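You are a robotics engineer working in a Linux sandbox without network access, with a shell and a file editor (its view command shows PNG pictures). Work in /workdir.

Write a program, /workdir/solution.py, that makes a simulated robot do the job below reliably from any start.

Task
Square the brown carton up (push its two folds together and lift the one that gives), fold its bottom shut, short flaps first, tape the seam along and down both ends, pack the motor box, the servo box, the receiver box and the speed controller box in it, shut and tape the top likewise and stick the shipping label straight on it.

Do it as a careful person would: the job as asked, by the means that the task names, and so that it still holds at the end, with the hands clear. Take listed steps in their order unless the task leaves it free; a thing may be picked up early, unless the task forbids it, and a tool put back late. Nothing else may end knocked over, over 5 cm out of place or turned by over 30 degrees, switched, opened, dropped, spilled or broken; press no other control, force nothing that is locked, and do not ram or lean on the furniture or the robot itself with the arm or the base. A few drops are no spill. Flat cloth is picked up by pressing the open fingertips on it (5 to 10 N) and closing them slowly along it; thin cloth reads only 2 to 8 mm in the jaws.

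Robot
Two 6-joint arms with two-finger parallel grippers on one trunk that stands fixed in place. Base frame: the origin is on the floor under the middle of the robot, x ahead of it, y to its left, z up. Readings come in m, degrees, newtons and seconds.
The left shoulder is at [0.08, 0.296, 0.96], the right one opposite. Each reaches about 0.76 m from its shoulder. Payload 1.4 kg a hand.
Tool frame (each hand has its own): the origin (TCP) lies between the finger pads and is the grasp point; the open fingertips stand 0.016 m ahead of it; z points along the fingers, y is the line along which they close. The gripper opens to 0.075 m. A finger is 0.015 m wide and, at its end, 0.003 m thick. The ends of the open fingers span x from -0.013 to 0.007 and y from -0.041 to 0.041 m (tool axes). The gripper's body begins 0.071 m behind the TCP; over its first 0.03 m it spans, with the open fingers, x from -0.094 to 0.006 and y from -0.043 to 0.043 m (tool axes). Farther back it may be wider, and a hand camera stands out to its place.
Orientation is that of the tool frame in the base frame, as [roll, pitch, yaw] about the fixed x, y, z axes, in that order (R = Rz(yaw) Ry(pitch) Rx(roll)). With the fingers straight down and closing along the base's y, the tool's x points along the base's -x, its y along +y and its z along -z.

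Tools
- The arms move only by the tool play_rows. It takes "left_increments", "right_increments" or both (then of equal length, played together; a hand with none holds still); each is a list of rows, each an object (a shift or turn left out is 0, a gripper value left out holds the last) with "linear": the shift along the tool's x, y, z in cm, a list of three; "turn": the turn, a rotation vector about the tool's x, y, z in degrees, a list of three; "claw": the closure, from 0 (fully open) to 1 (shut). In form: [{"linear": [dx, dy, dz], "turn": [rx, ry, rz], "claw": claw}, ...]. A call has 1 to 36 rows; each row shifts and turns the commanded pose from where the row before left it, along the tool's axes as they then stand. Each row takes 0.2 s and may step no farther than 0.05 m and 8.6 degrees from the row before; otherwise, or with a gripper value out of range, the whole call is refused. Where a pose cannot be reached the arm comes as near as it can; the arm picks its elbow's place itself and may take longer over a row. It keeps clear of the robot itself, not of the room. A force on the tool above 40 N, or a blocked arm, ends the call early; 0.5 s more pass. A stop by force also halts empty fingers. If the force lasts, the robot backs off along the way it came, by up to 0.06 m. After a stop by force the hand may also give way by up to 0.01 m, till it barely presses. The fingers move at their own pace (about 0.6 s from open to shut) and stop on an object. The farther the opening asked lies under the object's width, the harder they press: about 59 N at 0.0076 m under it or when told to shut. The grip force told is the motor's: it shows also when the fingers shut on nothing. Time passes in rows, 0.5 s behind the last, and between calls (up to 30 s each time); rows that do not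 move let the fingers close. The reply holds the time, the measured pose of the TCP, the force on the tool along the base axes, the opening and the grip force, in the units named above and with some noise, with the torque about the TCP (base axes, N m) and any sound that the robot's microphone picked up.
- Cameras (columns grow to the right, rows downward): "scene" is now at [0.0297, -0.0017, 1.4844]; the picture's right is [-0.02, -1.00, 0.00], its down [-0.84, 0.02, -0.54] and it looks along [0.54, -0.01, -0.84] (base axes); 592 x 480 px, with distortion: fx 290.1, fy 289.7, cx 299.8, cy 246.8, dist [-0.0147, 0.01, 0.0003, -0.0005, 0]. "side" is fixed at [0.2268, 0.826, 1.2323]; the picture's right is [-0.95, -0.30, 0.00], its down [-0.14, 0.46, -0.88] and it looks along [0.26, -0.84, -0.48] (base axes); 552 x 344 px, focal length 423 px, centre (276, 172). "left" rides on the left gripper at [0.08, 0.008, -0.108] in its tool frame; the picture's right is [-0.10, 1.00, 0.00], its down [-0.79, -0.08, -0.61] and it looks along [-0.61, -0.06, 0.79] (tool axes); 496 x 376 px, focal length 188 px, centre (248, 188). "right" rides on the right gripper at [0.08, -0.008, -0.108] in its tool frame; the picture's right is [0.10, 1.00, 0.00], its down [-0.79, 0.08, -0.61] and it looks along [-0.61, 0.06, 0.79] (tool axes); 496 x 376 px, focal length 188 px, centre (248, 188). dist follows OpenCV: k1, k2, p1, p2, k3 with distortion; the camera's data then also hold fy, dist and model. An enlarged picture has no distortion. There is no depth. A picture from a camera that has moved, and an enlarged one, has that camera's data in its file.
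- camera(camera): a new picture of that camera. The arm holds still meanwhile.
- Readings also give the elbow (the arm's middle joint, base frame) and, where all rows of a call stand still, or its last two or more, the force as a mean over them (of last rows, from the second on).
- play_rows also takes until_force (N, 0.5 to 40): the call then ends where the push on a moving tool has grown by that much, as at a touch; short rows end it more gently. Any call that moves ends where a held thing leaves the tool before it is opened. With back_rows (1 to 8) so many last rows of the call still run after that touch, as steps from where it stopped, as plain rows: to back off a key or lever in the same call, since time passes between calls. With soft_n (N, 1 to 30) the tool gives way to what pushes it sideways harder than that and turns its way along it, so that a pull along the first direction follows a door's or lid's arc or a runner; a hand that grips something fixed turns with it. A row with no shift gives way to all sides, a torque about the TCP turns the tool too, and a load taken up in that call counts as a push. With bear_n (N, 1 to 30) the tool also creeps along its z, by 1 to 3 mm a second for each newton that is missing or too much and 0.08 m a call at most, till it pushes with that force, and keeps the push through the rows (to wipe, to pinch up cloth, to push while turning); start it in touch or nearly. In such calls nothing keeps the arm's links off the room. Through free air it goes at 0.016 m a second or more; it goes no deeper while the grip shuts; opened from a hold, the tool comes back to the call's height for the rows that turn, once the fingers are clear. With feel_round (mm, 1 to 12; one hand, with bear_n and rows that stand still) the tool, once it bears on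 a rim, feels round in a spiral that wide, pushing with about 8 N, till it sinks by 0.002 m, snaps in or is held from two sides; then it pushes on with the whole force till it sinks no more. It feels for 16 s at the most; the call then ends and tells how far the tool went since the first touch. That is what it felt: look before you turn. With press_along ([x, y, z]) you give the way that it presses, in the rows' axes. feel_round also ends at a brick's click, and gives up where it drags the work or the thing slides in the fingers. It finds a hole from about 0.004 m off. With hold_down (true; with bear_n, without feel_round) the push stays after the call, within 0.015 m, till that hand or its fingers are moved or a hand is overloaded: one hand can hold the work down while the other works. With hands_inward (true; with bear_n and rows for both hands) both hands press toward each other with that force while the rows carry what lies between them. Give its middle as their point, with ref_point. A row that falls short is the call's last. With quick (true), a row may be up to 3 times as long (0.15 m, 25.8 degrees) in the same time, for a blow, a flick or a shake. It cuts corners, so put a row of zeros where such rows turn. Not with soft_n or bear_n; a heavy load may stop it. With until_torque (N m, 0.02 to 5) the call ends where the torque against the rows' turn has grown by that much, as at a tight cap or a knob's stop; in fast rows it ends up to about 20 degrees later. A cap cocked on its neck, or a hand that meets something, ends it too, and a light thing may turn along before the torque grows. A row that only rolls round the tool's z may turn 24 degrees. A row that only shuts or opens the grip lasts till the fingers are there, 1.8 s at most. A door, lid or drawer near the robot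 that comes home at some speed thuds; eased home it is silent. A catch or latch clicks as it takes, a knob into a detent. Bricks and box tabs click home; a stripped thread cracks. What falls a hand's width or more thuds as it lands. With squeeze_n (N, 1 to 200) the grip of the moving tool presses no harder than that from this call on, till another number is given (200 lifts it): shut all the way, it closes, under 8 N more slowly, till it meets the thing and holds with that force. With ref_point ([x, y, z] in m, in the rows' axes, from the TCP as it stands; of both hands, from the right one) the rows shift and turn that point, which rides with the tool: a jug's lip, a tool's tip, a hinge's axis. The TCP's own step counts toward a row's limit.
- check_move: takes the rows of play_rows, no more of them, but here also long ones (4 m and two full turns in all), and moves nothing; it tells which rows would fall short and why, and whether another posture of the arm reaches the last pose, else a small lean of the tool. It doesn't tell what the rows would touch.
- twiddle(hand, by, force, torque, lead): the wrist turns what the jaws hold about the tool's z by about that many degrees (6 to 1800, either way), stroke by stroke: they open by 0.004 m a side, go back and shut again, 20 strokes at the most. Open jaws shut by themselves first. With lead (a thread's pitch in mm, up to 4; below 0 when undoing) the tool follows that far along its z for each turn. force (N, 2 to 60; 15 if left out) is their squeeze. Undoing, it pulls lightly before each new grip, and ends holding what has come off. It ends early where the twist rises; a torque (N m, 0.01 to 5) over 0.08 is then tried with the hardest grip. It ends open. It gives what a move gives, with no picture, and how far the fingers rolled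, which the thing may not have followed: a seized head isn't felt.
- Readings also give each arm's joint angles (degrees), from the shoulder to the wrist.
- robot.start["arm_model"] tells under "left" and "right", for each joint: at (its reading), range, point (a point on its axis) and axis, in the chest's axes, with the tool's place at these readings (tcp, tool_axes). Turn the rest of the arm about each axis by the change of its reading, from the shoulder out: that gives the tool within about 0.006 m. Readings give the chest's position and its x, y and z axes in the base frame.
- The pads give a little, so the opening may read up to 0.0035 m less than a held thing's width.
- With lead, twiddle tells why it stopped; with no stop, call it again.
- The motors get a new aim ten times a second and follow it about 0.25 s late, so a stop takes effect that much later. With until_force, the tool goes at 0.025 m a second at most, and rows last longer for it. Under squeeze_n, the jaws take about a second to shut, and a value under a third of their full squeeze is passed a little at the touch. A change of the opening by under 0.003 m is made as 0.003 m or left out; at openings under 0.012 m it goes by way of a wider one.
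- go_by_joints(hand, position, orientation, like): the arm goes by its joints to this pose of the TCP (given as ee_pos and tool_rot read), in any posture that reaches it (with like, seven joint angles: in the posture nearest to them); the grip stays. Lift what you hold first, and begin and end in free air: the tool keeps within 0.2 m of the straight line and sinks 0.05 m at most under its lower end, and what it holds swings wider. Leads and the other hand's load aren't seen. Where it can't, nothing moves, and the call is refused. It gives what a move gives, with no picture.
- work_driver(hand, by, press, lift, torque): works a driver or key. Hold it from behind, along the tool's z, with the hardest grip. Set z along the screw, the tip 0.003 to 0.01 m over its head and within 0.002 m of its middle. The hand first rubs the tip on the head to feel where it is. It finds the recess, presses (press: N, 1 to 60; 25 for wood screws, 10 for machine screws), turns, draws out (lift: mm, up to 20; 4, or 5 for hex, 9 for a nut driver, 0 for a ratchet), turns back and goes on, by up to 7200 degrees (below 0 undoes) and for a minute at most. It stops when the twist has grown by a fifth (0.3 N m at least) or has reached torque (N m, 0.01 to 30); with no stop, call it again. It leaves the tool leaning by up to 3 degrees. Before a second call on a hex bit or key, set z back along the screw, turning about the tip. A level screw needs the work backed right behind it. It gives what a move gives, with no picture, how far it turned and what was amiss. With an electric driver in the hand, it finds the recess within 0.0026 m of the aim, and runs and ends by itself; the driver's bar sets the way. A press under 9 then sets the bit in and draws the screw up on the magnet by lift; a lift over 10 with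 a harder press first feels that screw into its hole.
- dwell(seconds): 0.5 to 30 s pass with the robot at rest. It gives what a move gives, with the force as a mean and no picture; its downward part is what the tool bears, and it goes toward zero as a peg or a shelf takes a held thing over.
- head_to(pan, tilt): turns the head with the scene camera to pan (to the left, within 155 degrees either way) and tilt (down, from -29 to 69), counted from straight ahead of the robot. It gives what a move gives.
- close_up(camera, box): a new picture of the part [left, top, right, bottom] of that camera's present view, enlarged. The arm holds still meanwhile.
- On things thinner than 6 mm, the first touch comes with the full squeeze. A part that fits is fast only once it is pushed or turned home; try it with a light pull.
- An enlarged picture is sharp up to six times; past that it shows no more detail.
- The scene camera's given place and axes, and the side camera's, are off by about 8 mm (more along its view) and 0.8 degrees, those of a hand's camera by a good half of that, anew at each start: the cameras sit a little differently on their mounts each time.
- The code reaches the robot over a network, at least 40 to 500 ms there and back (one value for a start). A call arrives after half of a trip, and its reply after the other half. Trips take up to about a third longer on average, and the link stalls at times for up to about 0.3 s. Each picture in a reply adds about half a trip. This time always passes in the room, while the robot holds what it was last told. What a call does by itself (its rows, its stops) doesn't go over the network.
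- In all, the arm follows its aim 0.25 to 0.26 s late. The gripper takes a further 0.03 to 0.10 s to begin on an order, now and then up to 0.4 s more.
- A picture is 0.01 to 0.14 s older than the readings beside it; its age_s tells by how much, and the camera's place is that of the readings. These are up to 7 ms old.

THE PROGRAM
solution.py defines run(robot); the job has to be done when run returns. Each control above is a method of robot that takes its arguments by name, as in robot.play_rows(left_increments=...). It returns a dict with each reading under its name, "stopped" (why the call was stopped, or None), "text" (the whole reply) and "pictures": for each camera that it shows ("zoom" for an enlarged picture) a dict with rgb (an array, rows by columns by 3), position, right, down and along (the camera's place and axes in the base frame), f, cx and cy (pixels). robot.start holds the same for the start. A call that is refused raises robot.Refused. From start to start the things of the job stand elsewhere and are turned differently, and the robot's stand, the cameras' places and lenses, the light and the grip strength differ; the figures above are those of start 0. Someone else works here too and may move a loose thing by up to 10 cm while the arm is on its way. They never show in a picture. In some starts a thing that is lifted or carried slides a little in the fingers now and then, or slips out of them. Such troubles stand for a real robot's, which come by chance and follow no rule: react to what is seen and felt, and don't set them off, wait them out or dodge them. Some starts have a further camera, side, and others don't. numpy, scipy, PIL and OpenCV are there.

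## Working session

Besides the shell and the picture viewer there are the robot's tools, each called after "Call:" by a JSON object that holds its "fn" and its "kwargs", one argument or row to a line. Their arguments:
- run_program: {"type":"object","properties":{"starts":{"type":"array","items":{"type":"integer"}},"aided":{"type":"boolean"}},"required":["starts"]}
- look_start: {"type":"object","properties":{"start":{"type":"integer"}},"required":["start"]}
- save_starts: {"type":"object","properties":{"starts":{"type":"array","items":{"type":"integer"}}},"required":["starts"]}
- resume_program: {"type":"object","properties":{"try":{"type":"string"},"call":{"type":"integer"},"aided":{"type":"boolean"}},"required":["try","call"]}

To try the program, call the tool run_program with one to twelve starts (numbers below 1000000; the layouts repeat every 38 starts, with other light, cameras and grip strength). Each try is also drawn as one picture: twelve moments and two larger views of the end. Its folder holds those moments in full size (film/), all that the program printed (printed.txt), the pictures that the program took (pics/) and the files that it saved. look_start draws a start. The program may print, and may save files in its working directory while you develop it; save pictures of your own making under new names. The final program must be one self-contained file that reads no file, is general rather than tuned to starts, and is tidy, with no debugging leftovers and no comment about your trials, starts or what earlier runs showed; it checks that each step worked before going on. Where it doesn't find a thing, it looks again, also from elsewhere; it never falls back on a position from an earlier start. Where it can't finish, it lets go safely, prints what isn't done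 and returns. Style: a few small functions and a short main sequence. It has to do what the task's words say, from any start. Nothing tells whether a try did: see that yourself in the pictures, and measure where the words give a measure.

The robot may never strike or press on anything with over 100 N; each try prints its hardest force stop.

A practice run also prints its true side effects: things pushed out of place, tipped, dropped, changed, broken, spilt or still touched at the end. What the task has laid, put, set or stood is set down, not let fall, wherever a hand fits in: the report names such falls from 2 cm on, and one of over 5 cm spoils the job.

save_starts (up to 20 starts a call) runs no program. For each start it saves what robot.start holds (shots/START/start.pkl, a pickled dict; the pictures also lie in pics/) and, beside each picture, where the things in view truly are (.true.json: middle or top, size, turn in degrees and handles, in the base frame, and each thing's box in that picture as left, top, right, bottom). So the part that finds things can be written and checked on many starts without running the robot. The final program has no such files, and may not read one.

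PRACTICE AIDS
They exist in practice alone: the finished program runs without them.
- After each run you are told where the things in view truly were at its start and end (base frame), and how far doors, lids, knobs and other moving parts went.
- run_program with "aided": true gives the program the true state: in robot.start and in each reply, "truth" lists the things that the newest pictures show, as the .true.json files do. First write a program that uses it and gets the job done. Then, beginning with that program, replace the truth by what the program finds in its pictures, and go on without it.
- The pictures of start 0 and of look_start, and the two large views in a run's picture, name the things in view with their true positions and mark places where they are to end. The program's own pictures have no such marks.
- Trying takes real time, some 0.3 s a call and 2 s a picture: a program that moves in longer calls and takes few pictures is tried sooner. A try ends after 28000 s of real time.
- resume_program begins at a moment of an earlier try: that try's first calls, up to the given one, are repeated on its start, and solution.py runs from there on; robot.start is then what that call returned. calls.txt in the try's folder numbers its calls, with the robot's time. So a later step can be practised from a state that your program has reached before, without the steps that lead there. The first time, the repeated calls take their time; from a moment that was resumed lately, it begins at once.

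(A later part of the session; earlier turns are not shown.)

```bash
cd /workdir && cat src/fold.py src/boxes.py
```

```text
def stance(rig, height=TABLE):
    """The carton's middle at a height, the direction of its seam and the level direction to the right of that."""
    s = rot(Z, rig.carton[2]) @ X
    return vec(*rig.carton[:2], height), s, np.cross(s, Z)


def expect(rig, place=None, yaw=None, roll=None, angles={}):
    """Notes how the carton should stand after a move. angles: new values of shear and flaps by their index."""
    x = rig.carton.copy()
    x[:2], x[2] = x[:2] if place is None else place[:2], x[2] if yaw is None else yaw
    x[list(angles)] = list(angles.values())
    note_carton(rig, x, rig.roll if roll is None else roll)


def come_to_carton(rig, poses, openings={}):
    """Takes both hands to poses near the carton, and makes sure that it is still there."""
    for hand in ("right", "left"):
        rig.travel(hand, poses[hand], opening=openings.get(hand, 0))
    before = rig.carton
    if follow_carton(rig, 0.11) > 0.012:
        raise Trouble("the carton has been moved")
    note_carton(rig, before, rig.roll)


def drag_flat(rig, goal):
    """Slides the flat carton toward a goal under two fingertips, as upright as the reach allows, lest they dig in."""
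    start = rig.carton

    def tip(hand, part, height=0.0, force=0 * Z):
        x = start + part * (goal - start)
        place = vec(*x[:2], TABLE + 0.009 + height) + rot(Z, x[2] - start[2]) @ spots[hand]
        return loaded(hand, at(place, leaning(180 - splay * SIDE[hand], tilt, 0)), force)
    found = []
    for (splay, tilt), near, shift, turn in itertools.product(((0, 10), (0, 20), (20, 30), (45, 38)), (0, 0.03, 0.06), (0, -0.04, 0.04), (0, -20, 20)):
        spots = {hand: vec(-near, shift, 0) + 0.085 * SIDE[hand] * rot(Z, turn) @ Y for hand in HANDS}
        if (np.abs(np.array(list(spots.values())) @ rot(Z, start[2]))[:, :2] < (0.16, 0.11)).all():
            room = 0.012
            for part in (0, 0.35, 0.7, 1):
                balls = [rig.balls(hand, rig.joints(hand, tip(hand, part)), 0) for hand in HANDS]
                room = min(room, clearance(balls[0], [], balls[1][0])[0] / 2, *[rig.ease(hand, [tip(hand, part), tip(hand, part, 0.04)], 0, ["table", "carton", OTHER[hand]]) for hand in HANDS])
                found += [(room + 0.01 * part - tilt / 9000 - near / 90, spots, splay, tilt, part)] * (part > 0)
    _, spots, splay, tilt, part = max(found, key=lambda f: f[0])
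    come_to_carton(rig, {hand: tip(hand, 0, 0.04) for hand in HANDS})
    pull = {hand: 3 * unit(tip(hand, part)[0] - tip(hand, 0)[0] + 1e-6) - 8 * Z for hand in HANDS}
    ways = {hand: [tip(hand, 0, 0.008), tip(hand, 0, 0, -8 * Z), *[tip(hand, t * part, 0, pull[hand]) for t in np.linspace(0.1, 1, 7)],
                   tip(hand, part, 0, -4 * Z), tip(hand, part, 0.04)] for hand in HANDS}
    end = start + part * (goal - start)
    expect(rig, end, end[2])
    must(rig, ways, step=0.012)


def lay_straight(rig):
    def straight():
        x = find_carton(rig)
        return np.abs(x[:2] - goal[:2]).max() < 0.025 and abs(x[2] - 90) < 8 and squaring_room(rig, x) > 0.006
    goal = flat_goal(rig)
    persist(rig, straight, lambda: drag_flat(rig, goal), "the flat carton does not come to lie straight", 6)


def fold_tips(x, off, height=0.0):
    """Poses of the shut fingertips so far outside the flat carton's two folds."""
    axes = rot(Z, x[2] - 90)
    return {hand: at(vec(*x[:2], TABLE + 0.0018 + height) + SIDE[hand] * (0.18 + off) * axes[:, 1], axes @ rot(X, tilt) @ DOWN)
            for hand, tilt in (("left", -40), ("right", 45))}


def push_folds(rig, higher):
    """Pushes the two folds together, lifts the right one, and leads it on past square so that the creases take a set."""
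    middle, s, n = stance(rig)
    level = rot(Z, rig.carton[2] - 90) @ DOWN
    off = {"left": 0.007, "right": 0.02}
    come_to_carton(rig, {hand: fold_tips(rig.carton, off[hand], 0.035)[hand] for hand in HANDS})
    must(rig, {hand: [fold_tips(rig.carton, off[hand], height)[hand] for height in (0.008, -0.004)] for hand in HANDS}, step=0.005)
    floor = {hand: rig.tip(hand)[2] + 0.00013 * rig.force(hand)[2] for hand in HANDS}
    anchor = vec(*rig.tip("left")[:2], floor["left"])

    def left(force):
        return loaded("left", at(anchor, rot(n, -40) @ level), -force * unit(0.6 * s + Z))

    def right(angle, tilt, lift, force, beyond=0.0):
        place = anchor - (0.21 + 0.15 * cosd(angle) + beyond) * s + (0.15 * sind(angle) + floor["right"] - floor["left"] + lift) * Z
        return loaded("right", at(place, rot(n, tilt) @ level), force)
    ways = {"left": [left(8)] * 2, "right": [right(0, 45, higher, 0 * Z, 0.027), right(0, 45, higher, 0 * Z)]}
    for angle, push, tilt, lift in ((2, 8, 45, 0), (2, 16, 48, 0.015), (5, 20, 52, 0.025), (15, 17, 55, 0.02), (30, 11, 55, 0.015), (45, 7, 55, 0.015),
                                    (60, 5, 55, 0.01), (75, 4, 50, 0.005), (90, 4, 45, 0), (100, 4, 40, -0.003)):
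        ways["left"].append(left(6 + 0.5 * push))
        ways["right"].append(right(angle, tilt, lift + higher - 0.0052, push * unit((0.21 + 0.15 * cosd(angle)) * s - (0.15 * sind(angle) + lift) * Z)))
    expect(rig, middle + 0.07 * s, angles={3: 85})
    must(rig, ways, step=0.008)
    must(rig, {"right": [right(100, 35, 0.002, 3 * s - 8 * Z, 0.006)]}, step=0.004)
    must(rig, {"left": [at(anchor + 0.02 * s + 0.03 * Z, rot(n, -40) @ level), at(anchor + 0.06 * s + 0.1 * Z, rot(n, -30) @ level)]})
    park(rig, ["left"])
    must(rig, {"right": [right(angle, 35, 0.002, 3 * s - 8 * Z, 0.006) for angle in (110, 120, 130, 142)]}, step=0.008)
    rig.reply = rig.robot.dwell(seconds=15)
    must(rig, {"right": [right(angle, 35, 0.005, -8 * Z, 0.006) for angle in range(140, 79, -10)] + [right(80, 35, 0.04, 0 * Z, 0.02)]}, step=0.012)


def rack(rig, last):
    """Leads the upper wall over to an angle under one fingertip, holds it there and lets it come back."""
    middle, s, _ = stance(rig)
    first = rig.carton[3]

    def top(angle, height=0.0, force=0 * Z):
        place = middle + (0.075 * cosd(first) - 0.06 - 0.15 * cosd(angle)) * s + (0.15 * sind(angle) + 0.007 + height) * Z
        return loaded("right", at(place, rot(-np.cross(Z, s), 20) @ rot(Z, rig.carton[2] - 90) @ DOWN), force)
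    rig.travel("right", top(first, 0.04), opening=0)
    must(rig, {"right": [top(angle, 0, 2 * np.sign(last - first) * s - 8 * Z) for angle in np.linspace(first, last, 9)]}, step=0.008)
    rig.reply = rig.robot.dwell(seconds=15)
    must(rig, {"right": [top(angle, 0.002, -8 * Z) for angle in np.linspace(last, 88, 8)] + [top(88, 0.04)]}, step=0.01)


def square_up(rig):
    heights, angles = iter((0.0045, 0.003, 0.0055, 0.004, 0.002)), iter(range(146, 170, 5))

    def act():
        if rig.carton[3] < 60:
            push_folds(rig, next(heights))
        else:
            rack(rig, next(angles))
    persist(rig, lambda: find_carton(rig, [(3, np.arange(2, 110, 2))])[3] > 83, act, "the carton does not square up", 5)


def wall_tip(hand, place, yaw, off=0.0, force=0.0):
    """A shut fingertip at an end wall. The right hand turns along, or the finger's flank would meet the wall."""
    out, swing = SIDE[hand] * rot(Z, yaw) @ X, (yaw - 90) * (hand == "right")
    return loaded(hand, at(place + (0.1126 + off) * out, leaning(105 * SIDE[hand] + swing / 2, 45, 20 + swing)), -force * out)


def carry(rig, way, goal, roll):
    """Takes the carton by its end walls between two fingertips, on which it can turn, and leads them through places and yaws."""
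    come_to_carton(rig, {hand: up(wall_tip(hand, *way[0], 0.03), 0.02) for hand in HANDS})
    must(rig, {hand: [wall_tip(hand, *way[0], 0.012), wall_tip(hand, *way[0]), wall_tip(hand, *way[0], 0, 15)] for hand in HANDS}, step=0.006)
    expect(rig, goal, way[-1][1], roll)
    must(rig, {hand: [wall_tip(hand, *step, 0, 15) for step in way[1:]] + [wall_tip(hand, *way[-1]), up(wall_tip(hand, *way[-1], 0.025), 0.01)] for hand in HANDS}, step=0.012)


def slide_way(start, yaw, goal, goal_yaw):
    return [(start + (vec(*goal[:2], start[2]) - start) * t, yaw + (goal_yaw - yaw) * t) for t in np.linspace(0, 1, 7)]


def move_carton(rig, goal, yaw, slack=0.012, twist=4):
    """Slides and turns the standing carton to a place."""
    def there():
        x = find_carton(rig)
        return np.linalg.norm(x[:2] - goal) < slack and abs(x[2] - yaw) < twist

    def act():
        carry(rig, slide_way(stance(rig, HINGE[rig.roll] - 0.025)[0], rig.carton[2], goal, yaw), goal, rig.roll)
    persist(rig, there, act, "the carton does not come to its place")


def tip_over(rig, goal):
    """Rolls the carton a quarter turn away from the robot, over its far edge, and slides it to a place."""
    near, high, depth, tall = {0: (0.037, 0.0935, 0.1265, 0.0785), 90: (0.055, 0.155, 0.0785, 0.1265), 180: (0.035, 0.0865, 0.0525, 0.0785)}[rig.roll]
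    middle, s, n = stance(rig, TABLE + high)
    back, foot = near + depth, max(0.33, rig.edges[0] + 0.03)
    way = [(middle - near * n, rig.carton[2])]
    if abs(rig.carton[2] - 90) > 15:
        way = slide_way(*way[0], vec(foot + 0.01, goal[1]), 90)
    (start, yaw), balance = way[-1], np.degrees(np.arctan2(back, high))
    arc = [vec(foot + high * sind(t) - back * cosd(t), goal[1], TABLE + high * cosd(t) + back * sind(t))
           for t in np.r_[np.linspace(0, balance, 5)[1:], np.linspace(balance, 90, 5)[1:]]]
    way += [(vec(*(start + (arc[3] - start) * t)[:2], p[2]), yaw + (90 - yaw) * t) for t, p in zip(np.linspace(0.25, 1, 4), arc)]
    way += [(p, 90) for p in arc[4:]] + [(arc[-1] - 0.004 * Z, 90), (vec(goal[0] + high - tall, goal[1], arc[-1][2]), 90)]
    carry(rig, way, goal, rig.roll + 90)


def roll_to(rig, roll, goal):
    def there():
        find_carton(rig, rolls=[roll - 90, roll])
        return rig.roll == roll
    persist(rig, there, lambda: tip_over(rig, goal), "the carton does not tip over", 3)


def stand_up(rig):
    roll_to(rig, 90, rolling_place(rig))
    move_carton(rig, rolling_place(rig), 90, 0.025, 10)


def flap_spot(hinge, inward, angle, radius, off):
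    """A place so far along a flap that is folded in by an angle, and so far off its outer face."""
    return hinge + radius * (sind(angle) * inward + cosd(angle) * Z) + off * (sind(angle) * Z - cosd(angle) * inward)


def short_tips(rig, *steps):
    """Poses of both hands' open fingers at the short flaps. steps: angle, lean, radius and distance from the flap."""
    top, s, _ = stance(rig, HINGE[rig.roll] - 0.0035)
    return {hand: [at(flap_spot(top - 0.105 * inward, inward, angle, radius, off), frame(inward * sind(lean) - Z * cosd(lean), x=-inward))
                   for angle, lean, radius, off in steps] for hand in HANDS for inward in [-SIDE[hand] * s]}


def first_of(ways):
    return {hand: way[0] for hand, way in ways.items()}


def upper_flaps(rig, kind):
    """The indices of the upper pair of long (0) or short (2) flaps among the carton's values."""
    return [(4 if rig.roll == 90 else 8) + kind + k for k in (0, 1)]


def flap_angles(rig, kind, low, high):
    return find_carton(rig, [(k, np.arange(low, high, 3.0)) for k in upper_flaps(rig, kind)])[upper_flaps(rig, kind)]


def expect_flaps(rig, kind, angle):
    expect(rig, angles=dict.fromkeys(upper_flaps(rig, kind), angle))


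def fold_short_flaps(rig):
    """Folds both short flaps in, far past level, and holds them there till they stay about level."""
    def act():
        least = rig.carton[upper_flaps(rig, 2)].min()
        under = [(-80, 40, 0.115, 0.01), (-80, 40, 0.075, 0.01), (-70, 40, 0.065, 0.012)] if least < -25 else [(least, 40, 0.066, 0.03)]
        fold = [(angle, 40, 0.058, 0.006) for angle in (-45, -20, 0, 20, 45, 70, 90) if angle > least - 6]
        over = [(110, 40, 0.058), (125, 36, 0.055)] + ([(150, 28, 0.05), (158, 18, 0.05)] if rig.roll == 90 else [(140, 30, 0.05), (152, 24, 0.05)])
        come_to_carton(rig, first_of(short_tips(rig, *under)), {hand: OPEN for hand in HANDS})
        must(rig, short_tips(rig, *under, *fold[:1]), step=0.02)
        expect_flaps(rig, 2, 86)
        must(rig, short_tips(rig, *fold[1:]), step=0.04)
        must(rig, short_tips(rig, *[(*step, 0.006) for step in over]), step=0.015)
        rig.reply = rig.robot.dwell(seconds=15)
        must(rig, short_tips(rig, *[(*step, 0.012) for step in over[::-1]], (90, 40, 0.058, 0.012), (65, 40, 0.058, 0.012), (30, 40, 0.07, 0.04)), step=0.02)
    persist(rig, lambda: flap_angles(rig, 2, -75, 110).min() > 72, act, "the short flaps do not stay down", 3)


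def spread_short_flaps(rig):
    """Bends the short top flaps outward, so that a hand can get in."""
    def act():
        least = rig.carton[10:].max()
        inside = short_tips(rig, (least, 40, 0.058, -0.034))
        come_to_carton(rig, {hand: up(way[0], 0.035) for hand, way in inside.items()}, {hand: OPEN for hand in HANDS})
        steps = [(angle, 40, 0.058, off) for angle, off in ((0, -0.022), (-20, -0.014), (-40, -0.008), (-60, -0.005), (-80, -0.005), (-100, -0.005), (-112, -0.005))]
        must(rig, {hand: inside[hand] + way for hand, way in short_tips(rig, *[step for step in steps if step[0] < least + 10]).items()}, step=0.015)
        expect_flaps(rig, 2, -62)
        rig.reply = rig.robot.dwell(seconds=3)
        must(rig, short_tips(rig, *[(angle, 40, 0.058, -0.008) for angle in (-100, -80, -60)], (-55, 40, 0.058, -0.04)), step=0.02)
    persist(rig, lambda: flap_angles(rig, 2, -90, 30).max() < -48, act, "the top flaps do not stay open", 3)


def long_tip(rig, hand, angle, radius=0.061, off=0.004, push=0.0, down=0.0):
    """A hand's aim at its long flap: the left with one open finger, the right with the shut ones."""
    top, s, n = stance(rig, HINGE[rig.roll])
    inward, lean = SIDE[hand] * n, rot(Z, -120) @ s
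    R = frame(n * sind(25) - Z * cosd(25), x=-s) if hand == "left" else frame(-lean * sind(55) - Z * cosd(55), x=lean)
    point = TIP + 0.039 * np.sign(R[:, 1] @ n) * (hand == "left") * Y
    return loaded(hand, at(flap_spot(top - 0.0768 * inward, inward, angle, radius, off), R, point), push * inward - down * Z, point)


def crease_long_flaps(rig):
    """Folds each long flap down while the other hand steadies the carton. They spring back about half way."""
    tip = functools.partial(long_tip, rig)
    arc = ((8, 3.5, 0), (24, 5.5, 1), (40, 5, 3), (58, 3, 4.5), (75, 1.5, 6))
    come_to_carton(rig, {hand: tip(hand, 0, 0.07, 0.038) for hand in HANDS}, {"left": OPEN})
    must(rig, {hand: [tip(hand, 0, radius, 0.02), tip(hand, 0, radius)] for hand, radius in (("left", 0.061), ("right", 0.028))}, step=0.02)
    expect_flaps(rig, 0, 55)
    must(rig, {"left": [tip("left", angle, push=push, down=down) for angle, push, down in arc] + [tip("left", 90, 0.066, down=10)],
               "right": [tip("right", 0, 0.028, push=push) for _, push, _ in arc] + [tip("right", 0, 0.028)]}, step=0.04)
    must(rig, {"right": [tip("right", 0, 0.028, 0.012), tip("right", 0, off=0.012), tip("right", 0)]}, step=0.02)
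    must(rig, {"right": [tip("right", angle, push=push, down=down) for angle, push, down in arc] + [tip("right", 90, 0.056, down=7)],
               "left": [tip("left", 90, 0.066, push=push, down=10) for _, push, _ in arc] + [tip("left", 90, 0.066, down=7)]}, step=0.04)
    rig.reply = rig.robot.dwell(seconds=10)
    must(rig, {hand: [up(rig.pose(hand), 0.075)] for hand in HANDS})


def fold_long_flaps(rig):
    move_carton(rig, rig.station, rig.seam)
    persist(rig, lambda: flap_angles(rig, 0, -15, 90).min() > 38, lambda: crease_long_flaps(rig), "the long flaps do not fold", 3)


def back_off(rig):
    """Takes both hands away from whatever they touch."""
    for hand in HANDS:
        p, R = rig.pose(hand)
        ways = [(p + d, R) for d in (0.05 * unit(Z - R[:, 2]), 0.04 * Z, -0.04 * R[:, 2])]
        if rig.room(hand)(rig.joints(hand, (p, R)))[0] < 0.02:
            rig.move({hand: [max(ways, key=lambda pose: rig.ease(hand, [pose]))]}, step=0.015)


def persist(rig, done, act, what, tries=4):
    """Acts till a thing is seen to be done."""
    for attempt in range(tries + 1):
        if done():
            return
        try:
            if attempt < tries:
                act()
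        except Trouble as trouble:
            print("once more, since", trouble)
            let_go(rig)
    raise Trouble(what)


def let_go(rig):
    """Backs off, and puts what a hand still holds back where it came from."""
    back_off(rig)
    for hand in list(rig.taken):
        if rig.gap(hand) > 0.005:
            set_down(rig, hand, rig.taken[hand])
        release(rig, hand, 0)


def must(rig, ways, **options):
    if not rig.move(ways, **options):
        raise Trouble("a hand was stopped")


def box_grip(block, lean, along=0.0, tilt=0.0):
    middle, axes, half = block
    return at(middle + (half[2] - 0.015) * Z + along * axes[:, 0], axes @ rot(X, tilt) @ rot(Y, -lean) @ DOWN)


def box_balls(block):
    middle, axes, half = block
    return np.column_stack([middle + np.vstack([CUBE, CUBE * (0, 1, 1)]) * (half - 0.01) @ axes.T, np.full(16, 0.012)])


def grip_ease(rig, hand, name, block, *way):
    pose = box_grip(block, *way)
    return rig.ease(hand, [up(pose, 0.002), up(pose, 0.03), up(pose, 0.07)], 2 * block[2][1] + 0.02, [name, OTHER[hand]])


def best_grip(rig, hand, name, block, ways=None):
    """The easiest way (heading, lean, offset, tilt) for a hand to take a box, or None. A box taken askew turns in the jaws."""
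    middle, axes, half = block
    skews = [0] if ways else [0, -14, 14, -28, 28]
    ways = ways or [(lean, along, tilt) for tilt in (0, -10, 10, -20, 20) for along in (0, 0.02 - half[0]) for lean in (0, 10, 20, 30, 40, 45, 50)]
    best, found = -9, None
    for way, skew, turn in itertools.product(ways, skews, (0, 180)):
        cost = way[0] / 400 - 10 * way[1] + abs(way[2]) / 40 + abs(skew) / 50
        if 1 - cost > best:
            room = grip_ease(rig, hand, name, (middle, axes @ rot(Z, turn + skew), half), *way)
            if room > 0.001 and min(room / 0.007, 1) - cost > best:
                best, found = min(room / 0.007, 1) - cost, (heading(axes[:, 0]) + turn + skew, *way)
    return found


def take_box(rig, hand, name, yaw, *way):
    """Picks a box up, after a last look with the hand's own camera."""
    middle, axes, half = rig.seen[name]
    rig.travel(hand, up(box_grip((middle, rot(Z, yaw), half), *way), 0.07), opening=min(2 * half[1] + 0.024, OPEN))
    found = spot_box(rig.picture(hand, middle, 0.12), name, middle[2] - half[2])
    if found is None or np.linalg.norm(found[0] - middle) > 0.015:
        raise Trouble("the %s has been moved" % name)
    block = vec(*found[0][:2], middle[2]), rot(Z, yaw + wrap(heading(found[1][:, 0]) - heading(axes[:, 0]), 90)), half
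    pose, held, balls = box_grip(block, *way), box_grip(block, *way[:2]), box_balls(block)
    pick_up(rig, hand, name, pose, np.column_stack([(balls[:, :3] - held[0]) @ held[1], balls[:, 3]]), 2 * half[1] - 0.001)
    must(rig, {hand: [up(pose, 0.06)]}, step=0.02)


def release(rig, hand, by):
    rig.weight[hand], rig.load[hand] = (0.0, TIP), ()
    rig.taken.pop(hand, None)
    rig.grip(hand, min(rig.gap(hand) + by, OPEN))


def set_down(rig, hand, pose):
    rig.travel(hand, up(pose, 0.07), [up(pose, 0.03)])
    rig.settle({hand: up(pose, 0.03)})
    rig.move({hand: [up(rig.aim(hand), -0.03)]}, step=0.012)
    release(rig, hand, 0.016)
    rig.move({hand: [up(rig.aim(hand), 0.07)]}, step=0.025)


def pick_up(rig, hand, name, pose, balls, width):
    """Comes down on a thing from just over it, and grips it. balls: its shape in the tool's axes."""
    must(rig, {hand: [up(pose, 0.04)]})
    rig.settle({hand: up(pose, 0.04)})
    must(rig, {hand: [up(rig.aim(hand), -0.04)]}, step=0.012)
    rig.grip(hand, 0)
    if abs(rig.gap(hand) - width) > 0.008:
        release(rig, hand, 0.02)
        raise Trouble("the %s is not in the fingers" % name)
    rig.things.pop(name, None)
    rig.load[hand], rig.taken[hand] = balls, pose


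def free_spots(rig, hand, name, wish, suits):
    """Blocks where the hand can set a box down with room round it, and the lean that it needs, the nearest to a wish first."""
    half = rig.seen[name][2]
    others = [block for other, parts in rig.things.items() if other not in (name, "table") for block in parts]
    for spot in table_spots(rig, wish, 0.035):
        if clearance(np.r_[spot + 0.02 * Z, half[1]][None], others) > 0.02:
            pan = heading(spot - vec(0.06, 0.3 * SIDE[hand], 0))
            for turn in (0, -30, 30, -60, 60):
                block = spot + half[2] * Z, rot(Z, pan + turn), half
                if clearance(box_balls(block), others) > 0.02 and suits(block):
                    yield block


def shift_box(rig, name, wishes):
    """Moves a box on the table. wishes: a hand, where it would best put the box, and a test of the place, in the order preferred."""
    for (hand, wish, suits), ways in itertools.product(wishes, (None, [(40, 0.0, 0)])):
        grip = best_grip(rig, hand, name, rig.seen[name], ways)
        for block in free_spots(rig, hand, name, wish, suits) if grip else ():
            if grip_ease(rig, hand, name, block, *grip[1:3]) > 0.001:
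                park(rig, [OTHER[hand]])
                take_box(rig, hand, name, *grip)
                set_down(rig, hand, box_grip(block, *grip[1:3]))
                return note(rig, name, block)


def rolling_place(rig):
    return vec(max(0.405, rig.edges[0] + 0.085), 0.03)


def squaring_room(rig, x, but=()):
    """The room that the flat carton, with a hand at each fold, has at a place."""
    tips = min(rig.ease(hand, [pose], 0, ["table", "carton", OTHER[hand], *but]) for hand, pose in fold_tips(x, 0.02).items())
    fixed = rig.things["feeder"] + rig.things["tape gun"] + rig.things["card"]
    return min(tips, clearance(np.column_stack([flat_rim(x), np.zeros(len(flat_rim(x)))]), fixed))


def flat_goal(rig):
    """The values of the flat carton at the nearest place where it can be squared."""
    near = max(0.355, rig.edges[0] + 0.075)
    goals = [np.r_[x, y, 90, rig.carton[3:]] for x in np.arange(near, max(near, 0.42) + 0.001, 0.01) for y in np.arange(-0.08, 0.09, 0.01)]
    return max(goals, key=lambda x: min(squaring_room(rig, x, BOXES), 0.022) - 0.02 * np.linalg.norm(x[:2] - rig.carton[:2]))


def flat_rim(x):
    grid = np.array(list(itertools.product(np.linspace(-0.18, 0.18, 10), np.linspace(-0.127, 0.127, 8), [0])))
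    return vec(x[0], x[1], TABLE + 0.004) + grid @ rot(Z, x[2]).T


def work_space(rig):
    """Blocks that the carton and the hands need on the table."""
    goal = flat_goal(rig)
    way = [rig.carton + (goal - rig.carton) * t for t in np.linspace(0.25, 1, 4)]
    blocks = [(vec(*x[:2], TABLE), rot(Z, x[2]), vec(0.19, 0.135, 0.1)) for x in way]
    blocks.append((vec(goal[0] + 0.025, goal[1] - 0.215, TABLE), LEVEL, vec(0.095, 0.1, 0.1)))
    return blocks + [(vec(*place, TABLE), rot(Z, t), vec(0.175, 0.075, 0.1)) for t in (0, 45, 90, 135) for place in (rolling_place(rig), rig.station)]


def clear_table(rig):
    """Moves the boxes that are in the way, or that only the left hand reaches, to the right."""
    def in_reach(block, name, ways=None):
        return best_grip(rig, "right", name, block, ways or [(lean, 0.0, 0) for lean in (10, 30, 50)])

    def aside(block):
        return clearance(box_balls(block), space) > 0

    def astray():
        park(rig)
        blocks = {name: find(rig, name) for name in BOXES}
        return [name for name, block in blocks.items() if not aside(block) or not best_grip(rig, "right", name, block)]

    def shift():
        for name in astray():
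            if shift_box(rig, name, [("right", vec(0.36, -0.34), lambda block: aside(block) and in_reach(block, name)),
                                     ("left", vec(0.45, -0.2), lambda block: in_reach(block, name))]):
                return
    choose_station(rig)
    space = work_space(rig)
    persist(rig, lambda: not astray(), shift, "there is no room for the carton", 9)
```

```bash
cd /workdir && cat src/look.py src/carton.py; cat runs/087_start0/printed.txt | cut -c1-200; ls runs/087_start0 runs/087_start0/film
```

```text
def panel_block(panel):
    middle, u, v = panel
    return middle, np.column_stack([unit(u), unit(v), unit(np.cross(u, v))]), vec(np.linalg.norm(u), np.linalg.norm(v), 0.002)


def note(rig, name, found):
    """Remembers where a thing is, and the blocks that the arms must keep out of."""
    rig.seen[name] = found
    if name == "tape gun":
        rig.things[name] = [(found[0] + found[1] @ middle, found[1], half) for middle, half in GUN_BLOCKS]
    elif name == "label":
        rig.things["feeder"] = [(found[0] + found[1] @ vec(0.015, 0, -0.037), found[1], vec(0.073, 0.06, 0.039))]
    else:
        rig.things[name] = [found]
    return found


def park(rig, hands=HANDS):
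    for hand in hands:
        if np.abs(joints_for(hand, *rig.pose(hand)) - AWAY).max() > 8:
            rig.travel(hand, pose_at(hand, AWAY))


def table_views(rig):
    park(rig)
    return [rig.picture("scene", vec(0.5, y, TABLE), 0.34) for y in (-0.22, 0.1, 0.45)]


def other_views(rig):
    """Pictures of the whole table, from the head and then from each hand."""
    yield from table_views(rig)
    for hand, y in itertools.product(HANDS, (0.35, 0.1)):
        rig.travel(hand, (vec(0.3, y * SIDE[hand], 1.02), rot(Y, -20) @ DOWN))
        pic = rig.picture(hand)
        park(rig)
        yield pic


def find(rig, name, pictures=None):
    """Looks for the gun, the label or a box: in the pictures given or where it was last, and then elsewhere."""
    spot = {"tape gun": spot_gun, "label": spot_label}.get(name, lambda pic: spot_box(pic, name))
    if pictures is None:
        pictures = [rig.picture("scene", rig.things.get(name, [rig.seen[name]])[0][0], 0.24 if name == "tape gun" else 0.16)]
    for pic in itertools.chain(pictures, other_views(rig)):
        found = spot(pic)
        if found is not None:
            return note(rig, name, found)
    raise Trouble("the %s is not to be seen" % name)


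def note_carton(rig, x, roll):
    rig.carton, rig.roll = x, roll
    rig.things["carton"] = [panel_block(panel) for panel in carton_panels(x, roll)]


def fit_carton(rig, reach, turn, free=(), rolls=None):
    """The carton's values and roll as the head camera shows it now, near those expected, and how well they are borne out."""
    place = vec(*rig.carton[:2], TABLE + 0.05)
    edges = Edges(rig.picture("scene", place, 0.26 + reach / 2), place)
    starts = [rig.carton.copy() for _ in range(4 if free else 1)]
    for (index, values), k in itertools.product(free, (1, 2, 3)):
        starts[k][index] = values[(len(values) - 1) * (k - 1) * 2 // 5]
    fits = [(*edges.fit(lambda x: carton_panels(x, roll), starts, reach, turn, free), roll) for roll in rolls or [rig.roll]]
    x, _, share, roll = max(fits, key=lambda f: f[1])
    return x, roll, share


def find_carton(rig, free=(), rolls=None):
    """Looks at the carton with the arms out of the way. free: index and trial values of its shear or flaps."""
    park(rig)
    if rig.carton[3] > 60 and all(index != 3 for index, _ in free):
        free = [(3, np.arange(78, 103, 2)), *free]
    for reach, turn, enough in ((0.04, 15, 0.075), (0.15, 50, 0.04)):
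        x, roll, share = fit_carton(rig, reach, turn, free, rolls)
        if share > enough:
            note_carton(rig, x, roll)
            return x
    raise Trouble("the carton does not stand as it should")


def follow_carton(rig, reach, free=()):
    """Looks at the carton past the arms, and tells how far it has shifted."""
    before = rig.carton
    x, roll, share = fit_carton(rig, reach, 10, free)
    if share > 0.05:
        note_carton(rig, x, roll)
    return np.linalg.norm(rig.carton[:2] - before[:2])


def survey(rig):
    pictures = table_views(rig)
    rig.edges, card = spot_table(rig.picture("scene", vec(0.5, 0.1, TABLE), 0.8))
    for name in ("tape gun", "label", *BOXES):
        find(rig, name, pictures)
    middle = vec(0.47, 0.1, TABLE)
    note_carton(rig, Edges(pictures[1], middle).fit(lambda x: carton_panels(x, 0), [np.r_[middle[:2], 90, 2, np.zeros(8)]], 0.17, 180)[0], 0)
    rig.things["card"] = [card]
    rig.things.pop("unknown", None)


def fingertip_misfit(pic, pose, gap, pixels):
    """In millimetres."""
    tips = pose[0] + ((FINGER[:4].mean(axis=0) + gap / 2 * Y) * [(1, -1, 1), (1, 1, 1)]) @ pose[1].T
    return ((project(pic, tips) - pixels) * 1000 * pixel_size(pic, pose[0])).ravel()


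def show_fingers(rig, hand):
    """Shows the open fingers to the head camera in many postures, and sets the hand's own camera by them."""
    sightings = []
    for posture in SHOWN:
        rig.travel(hand, pose_at(hand, vec(*posture)), opening=OPEN)
        pose, gap = rig.pose(hand), rig.gap(hand)
        pic = rig.picture("scene", pose[0], 0.11)
        pixels = spot_fingertips(pic, pose, gap, 36)
        if pixels is not None:
            sightings.append((hand, rig.posture(hand, rig.read(hand)), pic, gap, pixels))
        if not rig.mount[hand].any():
            own = rig.picture(hand, pose[0] + pose[1] @ TIP, 0.065)
            pixels = spot_fingertips(own, pose, gap, 14)
            if pixels is not None:
                rig.mount[hand] = least_squares(lambda e: np.r_[fingertip_misfit(remounted(own, e, pose, pose), pose, gap, pixels) / 0.3,
                                                                e / CAMERA_DOUBT * 2], np.zeros(6)).x
    park(rig, [hand])
    if len(sightings) < 7:
        raise Trouble("the %s fingers are not to be seen" % hand)
    return sightings


def adjust(rig, sightings, touches):
    """Fits the head camera's place and the arms' errors to the fingertips seen and the table felt."""
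    def misfit(x):
        error = dict(zip(HANDS, x[6:].reshape(2, 9)))
        seen = [fingertip_misfit(remounted(pic, x[:6]), true_pose(hand, q, error[hand]), *rest) for hand, q, pic, *rest in sightings]
        felt = [1000 * (lowest(true_pose(hand, q, error[hand])) - height) for hand, q, height in touches]
        usual = [1000 * (true_pose(hand, q + sag(hand, q), error[hand])[0] - pose_at(hand, q)[0]) - USUAL_SHIFT for hand in HANDS for q in [USUAL]]
        return np.r_[np.ravel(seen) / 0.6, np.ravel(felt) / 0.6, np.ravel(usual) / 2.5, x / np.r_[CAMERA_DOUBT, ARM_DOUBT, ARM_DOUBT]]
    x = least_squares(misfit, np.zeros(24), method="lm").x
    x = least_squares(misfit, x, loss="soft_l1", f_scale=2, max_nfev=8).x
    rig.mount["scene"], rig.error = x[:6], dict(zip(HANDS, x[6:].reshape(2, 9)))


def lowest(pose):
    """The height of the lowest corner of the shut fingertips."""
    return pose[0][2] + (np.vstack([FINGER[:4], FINGER[:4] * (1, -1, 1)]) @ pose[1][2]).min()


def table_spots(rig, wish, edge=0.04):
    """Places on the table, the nearest to a wish first."""
    front, right, left = rig.edges
    spots = np.array(list(itertools.product(np.arange(front + edge, 0.66, 0.015), np.arange(right + edge, left - edge, 0.015), [TABLE])))
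    return spots[np.argsort(np.linalg.norm(spots[:, :2] - wish[:2], axis=1))]


def feel_down(rig, hand, pose, first):
    """Lowers the hand in small steps from so far over a pose till it bears on something. Tells how far the arm has given."""
    rig.move({hand: [up(pose, first)]})
    idle = rig.force(hand)[2]
    for height in np.arange(first - 0.0025, -0.026, -0.0025):
        if rig.reply["stopped"]:
            break
        rig.move({hand: [up(pose, height)]})
        if rig.force(hand)[2] > idle + 8:
            return 0.0012 * (rig.force(hand)[2] - idle) * np.sum((pose[0][:2] - (0.06, 0.3 * SIDE[hand])) ** 2)
    raise Trouble("the table is not to be felt")


def touch_table(rig, hand, wish):
    """Sets the shut fingertips lightly on a free spot of the table. Tells the posture and the height that it stands for."""
    for spot in table_spots(rig, wish):
        pose = at(spot, rot(Z, heading(spot - vec(0.06, 0.3 * SIDE[hand], 0))) @ rot(Y, -120 * max(wish[0] - 0.4, 0)) @ DOWN)
        if rig.ease(hand, [pose, up(pose, 0.05)], 0, ["table"]) > 0.03:
            rig.travel(hand, up(pose, 0.05), opening=0)
            give = feel_down(rig, hand, pose, 0.018)
            touch = hand, rig.posture(hand, rig.read(hand)), TABLE - give
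            rig.move({hand: [up(pose, 0.05)]})
            return [touch]
    return []


def calibrate(rig):
    rig.reply = rig.robot.head_to(pan=10, tilt=55)
    rig.things["unknown"] = UNKNOWN
    park(rig)
    rig.view = rig.picture("scene")
    sightings = [sighting for hand in HANDS for sighting in show_fingers(rig, hand)]
    adjust(rig, sightings, [])
    survey(rig)
    touches = []
    for hand in HANDS:
        touches += touch_table(rig, hand, vec(0.3, 0.33 * SIDE[hand])) + touch_table(rig, hand, vec(0.58, 0.15 * SIDE[hand]))
        park(rig, [hand])
    adjust(rig, sightings, touches)
    survey(rig)


def carton_axes(yaw, roll):
    """Columns: along the seam, toward the bottom end, and across. Roll 0 lies with the bottom end to the seam's left."""
    return rot(Z, yaw) @ rot(X, roll)


def carton_panels(x, roll):
    """The four walls, the four bottom flaps and the four top flaps, long ones first, for place, yaw, shear and flap angles."""
    s, u, w = carton_axes(x[2], roll).T
    d = sind(x[3]) * w - cosd(x[3]) * s
    middle = vec(x[0], x[1], TABLE + {90: 0.1265, 270: 0.0525}.get(roll, 0.0035 + 0.075 * sind(x[3])))
    sides = [(k * 0.075 * d, s, 0.105, k * w, 0.0505) for k in (-1, 1)] + [(k * 0.105 * s, d, 0.075, k * np.cross(u, d), 0.047) for k in (-1, 1)]
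    walls = [(middle + m + 0.00175 * out, half * t, high * u) for m, t, half, out, high in sides]
    flaps = []
    for (end, (m, t, half, out, high)), angle in zip(itertools.product((1, -1), sides), x[4:]):
        leaf = 0.0378 * (end * u * cosd(angle) - out * sind(angle))
        flaps.append((middle + m + 0.00175 * out + end * high * u + leaf, (half - 0.003) * t, leaf))
    return np.array(walls + flaps)
   #263 carton r90 418 99 40 92 |  s0.17 err -2 -2 1 0 ?
   #265 carton r90 418 99 40 92 |  s0.17 err -1 -2 1 0 ?
   #266 carton r90 418 99 40 92 | 57 54 s0.17 err -1 -2 1 0 ?
   #267 note tape gun [0.3386 0.4662 0.749 ] [-0. -8.  0.] 0
   #269 handle 3 9 0 ('err', '1 -4 0', -0.9)
   #280 roller (-0.14, -0.04, -8) at -137 -3 -40 al -8 shift 0 2 gap 22
   #281 tape_seam heard: rip
   #281 roller (-0.116, -0.04, -8, 6) at -112 -1 -41 al -9 shift 0 3 gap 22
   #282 tape_seam heard: rip
   #282 roller (-0.12, -0.002, -8, 5) at -112 -1 -7 al -8 shift 8 3 gap 22
   #283 roller (-0.09, 0.012, -6, 0, 2) at -107 3 7 al -2 shift 8 1 gap 22
   #284 roller (-0.088, 0.012, -6, 0, 8) at -114 -13 -7 al 0 shift 8 9 gap 22
   #285 roller (-0.055, 0.012, -2, 0, 8) at -112 -40 -29 al 9 shift 8 17 gap 22
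   #286 tape_seam heard: snap
   #287 roller (-0.005, 0.012, 8, 0, 8) at -13 -19 -18 al 12 shift 8 25 gap 22
   #288 roller (0.055, 0.012, 25, 0, 8) at 60 10 -6 al 26 shift 8 19 gap 22
   #289 carton r90 409 125 27 92 |  s-0.04 err -224 69 -1 22 5 flaps 51 53 89 89 ? ? 0 ?
   #292 roller (0.085, 0.012, 55, 0, 2) at 105 22 1 al 52 shift 8 11 gap 22
   #293 roller (0.1, -0.023212901932565845, 60) at 112 11 -27 al 59 shift 8 3 gap 22
   #295 roller (0.12, -0.03, 60, -3) at 96 -6 -19 al 64 shift -8 7 gap 22
   #296 roller (0.12, -0.058, 60, -5) at 84 -8 -39 al 66 shift -8 12 gap 22
   #297 roller (0.155, -0.058, 38) at 150 13 -59 al 37 shift -8 4 gap 22
   #305 note tape gun [0.338  0.4795 0.749 ] [-147.  345. -294.] 62
   #307 carton r90 447 99 21 84 |  s-0.02 err -143 153 1 2 ?
   #308 carton r90 395 64 -2 90 |  s0.02 err -173 120 1 -21 ?
FAILED in tape_seam call 308 File "solution.py", line 1567, in <lambda> | File "solution.py", line 1554, in taped | File "solution.py", line 774, in find_carton | raise Trouble("the carton does not st
runs/087_start0:
album.pkl
calls.txt
film
film.png
pics
printed.txt
solution.py

runs/087_start0/film:
00_613s.png
01_613s.png
02_646s.png
03_646s.png
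04_646s.png
05_683s.png
06_683s.png
07_719s.png
08_719s.png
09_719s.png
10_731s.png
11_731s.png
```

View /workdir/runs/087_start0/film.png

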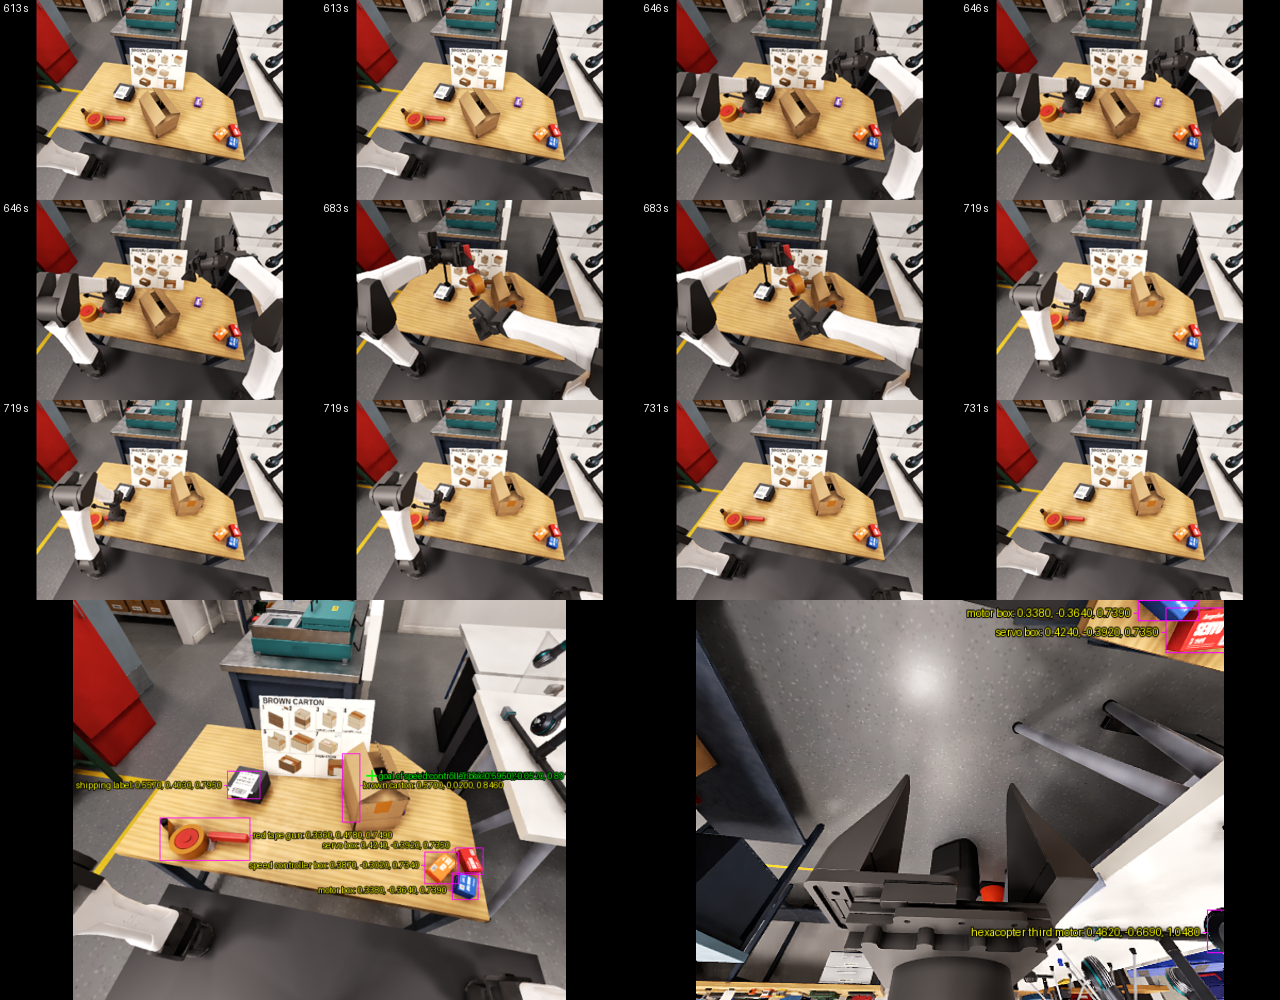

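```bash
cd /workdir && cat runs/086_start0/printed.txt | cut -c1-160; cat tools/roll.py; ls exp | tr '\n' ' '
```

```text
   #263 carton r90 418 99 40 92 | 48 54 s0.17 err -2 -2 1 0 ?
   #264 carton r90 418 99 40 92 |  s0.17 err -1 -2 1 0 ?
   #265 carton r90 418 99 40 92 | 57 54 s0.17 err -1 -2 1 0 ?
   #266 note tape gun [0.3385 0.4661 0.749 ] [-0. -8.  0.] 0
   #268 handle 4 10 0 ('err', '2 -4 0', 0.1)
   #279 roller (-0.14, -0.04, -8) at -137 -2 -40 al -8 shift 0 1 gap 22
   #280 tape_seam heard: rip
   #280 roller (-0.116, -0.04, -8, 6) at -104 -2 -40 al -10 shift 0 3 gap 22
   #281 tape_seam heard: rip
   #281 roller (-0.12, -0.002, -8, 5) at -97 -3 -6 al -9 shift 16 5 gap 22
   #282 tape_seam heard: rip
   #282 roller (-0.09, 0.012, -6, 0, 2) at -72 3 12 al -6 shift 16 3 gap 22
   #283 roller (-0.088, 0.012, -6, 0, 8) at -73 0 10 al -6 shift 16 3 gap 22
   #284 tape_seam heard: rip
   #284 roller (-0.055, 0.012, -2, 0, 8) at -43 0 9 al -2 shift 16 3 gap 22
   #286 tape_seam heard: rip
   #286 roller (-0.005, 0.012, 8, 0, 8) at -2 -1 9 al 9 shift 10 4 gap 22
   #287 tape_seam heard: rip, rip
   #287 roller (0.055, 0.012, 25, 0, 8) at 63 -1 8 al 25 shift 10 4 gap 22
   #288 carton r90 435 104 38 92 |  s0.07 err -2 -2 1 -1 1 flaps 90 90 90 90 ? 1 ? ?
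   #291 tape_seam heard: rip, rip
   #291 roller (0.095, 0.012, 35, 0, 8) at 121 3 2 al 32 shift 10 3 gap 22
   #292 roller (0.132, -0.008, 60) at 146 2 -11 al 59 shift 10 1 gap 22
   #294 tape_seam heard: rip
   #294 roller (0.118, -0.008, 60, -6) at 122 -4 3 al 62 shift 10 4 gap 22
   #295 roller (0.118, -0.06, 60, -6) at 117 10 -4 al 71 shift 10 -3 gap 22
   #296 roller (0.118, -0.06, 45, -6) at 113 9 -5 al 54 shift 10 -9 gap 22
   #297 roller (0.118, -0.06, 35, -6) at 114 6 -7 al 41 shift 10 -13 gap 22
   #298 tape_seam heard: rip, snap
   #298 roller (0.118, -0.06, 28, -6) at 122 -5 -34 al 30 shift 10 -9 gap 22
   #299 roller (0.16, -0.06, 38) at 171 -9 -59 al 37 shift 10 -3 gap 22
   #307 note tape gun [0.338  0.4795 0.749 ] [-137.  330. -311.] 58
   #309 carton r90 443 108 38 90 | 30 60 s0.16 err 0 -1 1 0 ?
   #310 carton r90 443 108 38 90 |  s0.16 err 0 -1 1 0 ?
   #318 carton r90 414 99 39 90 |  s0.17 err -1 -1 1 0 ?
   #319 carton r90 415 99 39 90 | 30 60 s0.17 err 0 -1 1 0 ?
   #333 carton r90 423 90 39 90 | 33 60 s0.15 err -1 0 1 0 ?
   #347 carton r90 432 80 39 90 | 27 66 s0.15 err -1 -1 1 0 ?
   #361 carton r90 443 69 39 90 | 24 63 s0.15 err 0 -1 1 0 ?
once more, since the long flaps do not fold
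   #362 carton r90 442 69 39 90 | 24 63 s0.15 err 0 -2 1 0 ?
   #363 carton r90 442 69 39 90 |  s0.16 err 0 -1 1 0 ?
   #371 carton r90 414 100 39 90 |  s0.11 err 0 0 1 0 ?
   #372 carton r90 414 99 39 90 | 30 60 s0.16 err 0 -1 1 0 ?
   #386 carton r90 424 91 39 90 | 33 60 s0.15 err -1 0 1 0 ?
   #400 carton r90 434 82 39 90 | 27 66 s0.15 err 0 0 1 0 ?
   #414 carton r90 443 72 39 90 | 24 63 s0.15 err -1 0 1 0 ?
once more, since the long flaps do not fold
   #415 carton r90 443 72 39 90 | 24 63 s0.15 err 0 0 1 0 ?
FAILED in tape_seam call 415 File "solution.py", line 1694, in run | File "solution.py", line 1548, in tape_seam | File "solution.py", line 912, in persist | ra
import sys
exec(open('/workdir/tools/common.py').read()); exec(open('/workdir/src/tape.py').read())
A,L=album(sys.argv[1]); a,b=int(sys.argv[2]),int(sys.argv[3])
f=[x for x in A if 'fit' in x and x['call']<a and x['true'] and x['args'][0]<0.1][-1]; x=f['fit']; t=f['true'][0]
s=rot(Z,x[2])@X; n=np.cross(s,Z); T=vec(*x[:2],HINGE[f['roll']]+0.002); G0=gun_grip((np.zeros(3),LEVEL))[1]
I=lambda v:' '.join('%d'%round(x) for x in v)
def r(P):
    q=P[0]+P[1]@in_hand(np.zeros(3))-T; G=P[1]@G0.T
    return I([1000*q@s,1000*q@n,1000*q[2]])+' al %d lat %d'%(round(np.degrees(np.arctan2(-G[:,0]@s,-G[2,0]))),round(np.degrees(np.arcsin(G[:,0]@n))))
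for c,tag,d in L['moves']:
    if a<=c<=b and 'left' in d: w,p,F,g=d['left']; print(c,'aim',r(w),'| got',r(p),'| F',I([F@s,F@n,F[2]]))
e1.py e10.py e11.py e12.py e13.py e14.py e15.py e16.py e17.py e18.py e19.py e2.py e20.py e21.py e22.py e23.py e24.py e25.py e26.py e27.py e28.py e29.py e3.py e30.py e31.py e32.py e33.py e34.py e35.py e36.py e37.py e38.py e39.py e4.py e40.py e41.py e5.py e6.py e7.py e8.py e9.py f1.py lib1.py lib2.py lib3.py lib4.py 
```

```bash
cd /workdir && cat tools/mv.py; for r in 085 086 087; do echo == $r; python3 tools/mv.py ${r}_start0 274 287; done; ls runs/087_start0/pics | tail -20
```

```text
import sys
exec(open('/workdir/tools/common.py').read())
A,L=album(sys.argv[1]); a,b=int(sys.argv[2]),int(sys.argv[3])
I=lambda v:' '.join('%d'%round(x) for x in v)
for c,tag,d in L['moves']:
    if a<=c<=b: print(c,*['%s aim %s got %s F %s g%d |'%(h[0],I(1000*(w[0]+w[1]@TIP)),I(1000*(p[0]+p[1]@TIP-w[0]-w[1]@TIP)),I(F),g*1000) for h,(w,p,F,g) in d.items()])
== 085
274 r aim 457 143 989 got -1 1 -1 F -9 -4 -2 g74 |
275 r aim 448 122 862 got 6 20 35 F 0 1 13 g74 |
276 l aim 268 -51 1079 got 1 2 -2 F 0 5 -8 g21 |
277 l aim 276 -45 1059 got 1 2 -1 F -1 -1 -2 g21 |
278 l aim 311 -12 1055 got -11 -12 1 F -2 -8 -1 g21 |
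279 l aim 312 -14 1093 got -12 -12 0 F 0 -6 -2 g21 |
280 l aim 308 -6 1075 got 0 -1 1 F -1 0 0 g21 |
281 l aim 369 11 1077 got -13 -6 -4 F -7 -1 -4 g21 |
282 r aim 532 50 937 got -1 2 1 F -11 -1 0 g74 |
283 l aim 446 53 1087 got 0 4 -4 F -6 1 -9 g21 |
284 l aim 547 131 1093 got 1 2 -1 F -4 0 -7 g21 |
286 r aim 341 35 910 got -1 1 -1 F 0 1 1 g74 |
287 r aim 335 30 858 got 0 1 -1 F -4 -5 0 g74 |
== 086
276 r aim 456 143 989 got -1 2 0 F -9 -5 -2 g74 |
277 r aim 447 122 862 got 7 20 35 F -2 -1 14 g74 |
278 l aim 267 -51 1079 got 1 2 -1 F -1 4 -5 g21 |
279 l aim 275 -45 1059 got 1 2 0 F -1 0 -1 g21 |
280 l aim 310 -12 1055 got -12 -13 2 F -4 -5 0 g21 |
281 l aim 318 -9 1094 got -11 -11 -1 F -4 -3 -8 g21 |
282 l aim 332 0 1103 got 2 0 9 F 0 -2 0 g21 |
283 l aim 324 10 1075 got 9 -8 36 F 0 -1 5 g21 |
284 l aim 359 39 1078 got 9 -8 36 F -3 0 1 g21 |
285 r aim 532 50 937 got 1 3 -1 F -11 -2 -2 g74 |
286 l aim 422 87 1089 got 7 -5 28 F -4 -1 0 g21 |
287 l aim 526 164 1095 got -2 -3 13 F -5 -2 -1 g21 |
== 087
274 l aim 366 412 830 got 2 0 -2 F 6 0 -6 g21 |
277 r aim 456 143 989 got 0 1 0 F -4 -2 0 g74 |
278 r aim 447 122 862 got 2 21 42 F 2 1 18 g74 |
279 l aim 267 -51 1079 got 1 2 -2 F -1 2 -3 g21 |
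280 l aim 275 -45 1059 got 1 2 -1 F -1 0 -3 g21 |
281 l aim 310 -13 1055 got -15 -16 2 F -4 -5 -3 g21 |
282 l aim 311 -14 1094 got -13 -14 -1 F -3 -4 -7 g21 |
283 l aim 325 -4 1103 got -7 -9 8 F 0 -4 2 g21 |
284 l aim 316 6 1075 got -3 -15 23 F -3 -3 0 g21 |
285 l aim 356 30 1078 got -18 -12 -4 F -5 -3 -8 g21 |
286 r aim 526 51 944 got 0 2 0 F -11 -2 -1 g74 |
287 l aim 430 76 1089 got 0 2 -3 F 1 -2 -2 g21 |
308_zoom.json
308_zoom.png
309_zoom.json
309_zoom.png
310_zoom.json
310_zoom.png
311_zoom.json
311_zoom.png
312_zoom.json
312_zoom.png
314_left.json
314_left.png
320_zoom.json
320_zoom.png
335_zoom.json
335_zoom.png
355_zoom.json
355_zoom.png
356_zoom.json
356_zoom.png
```

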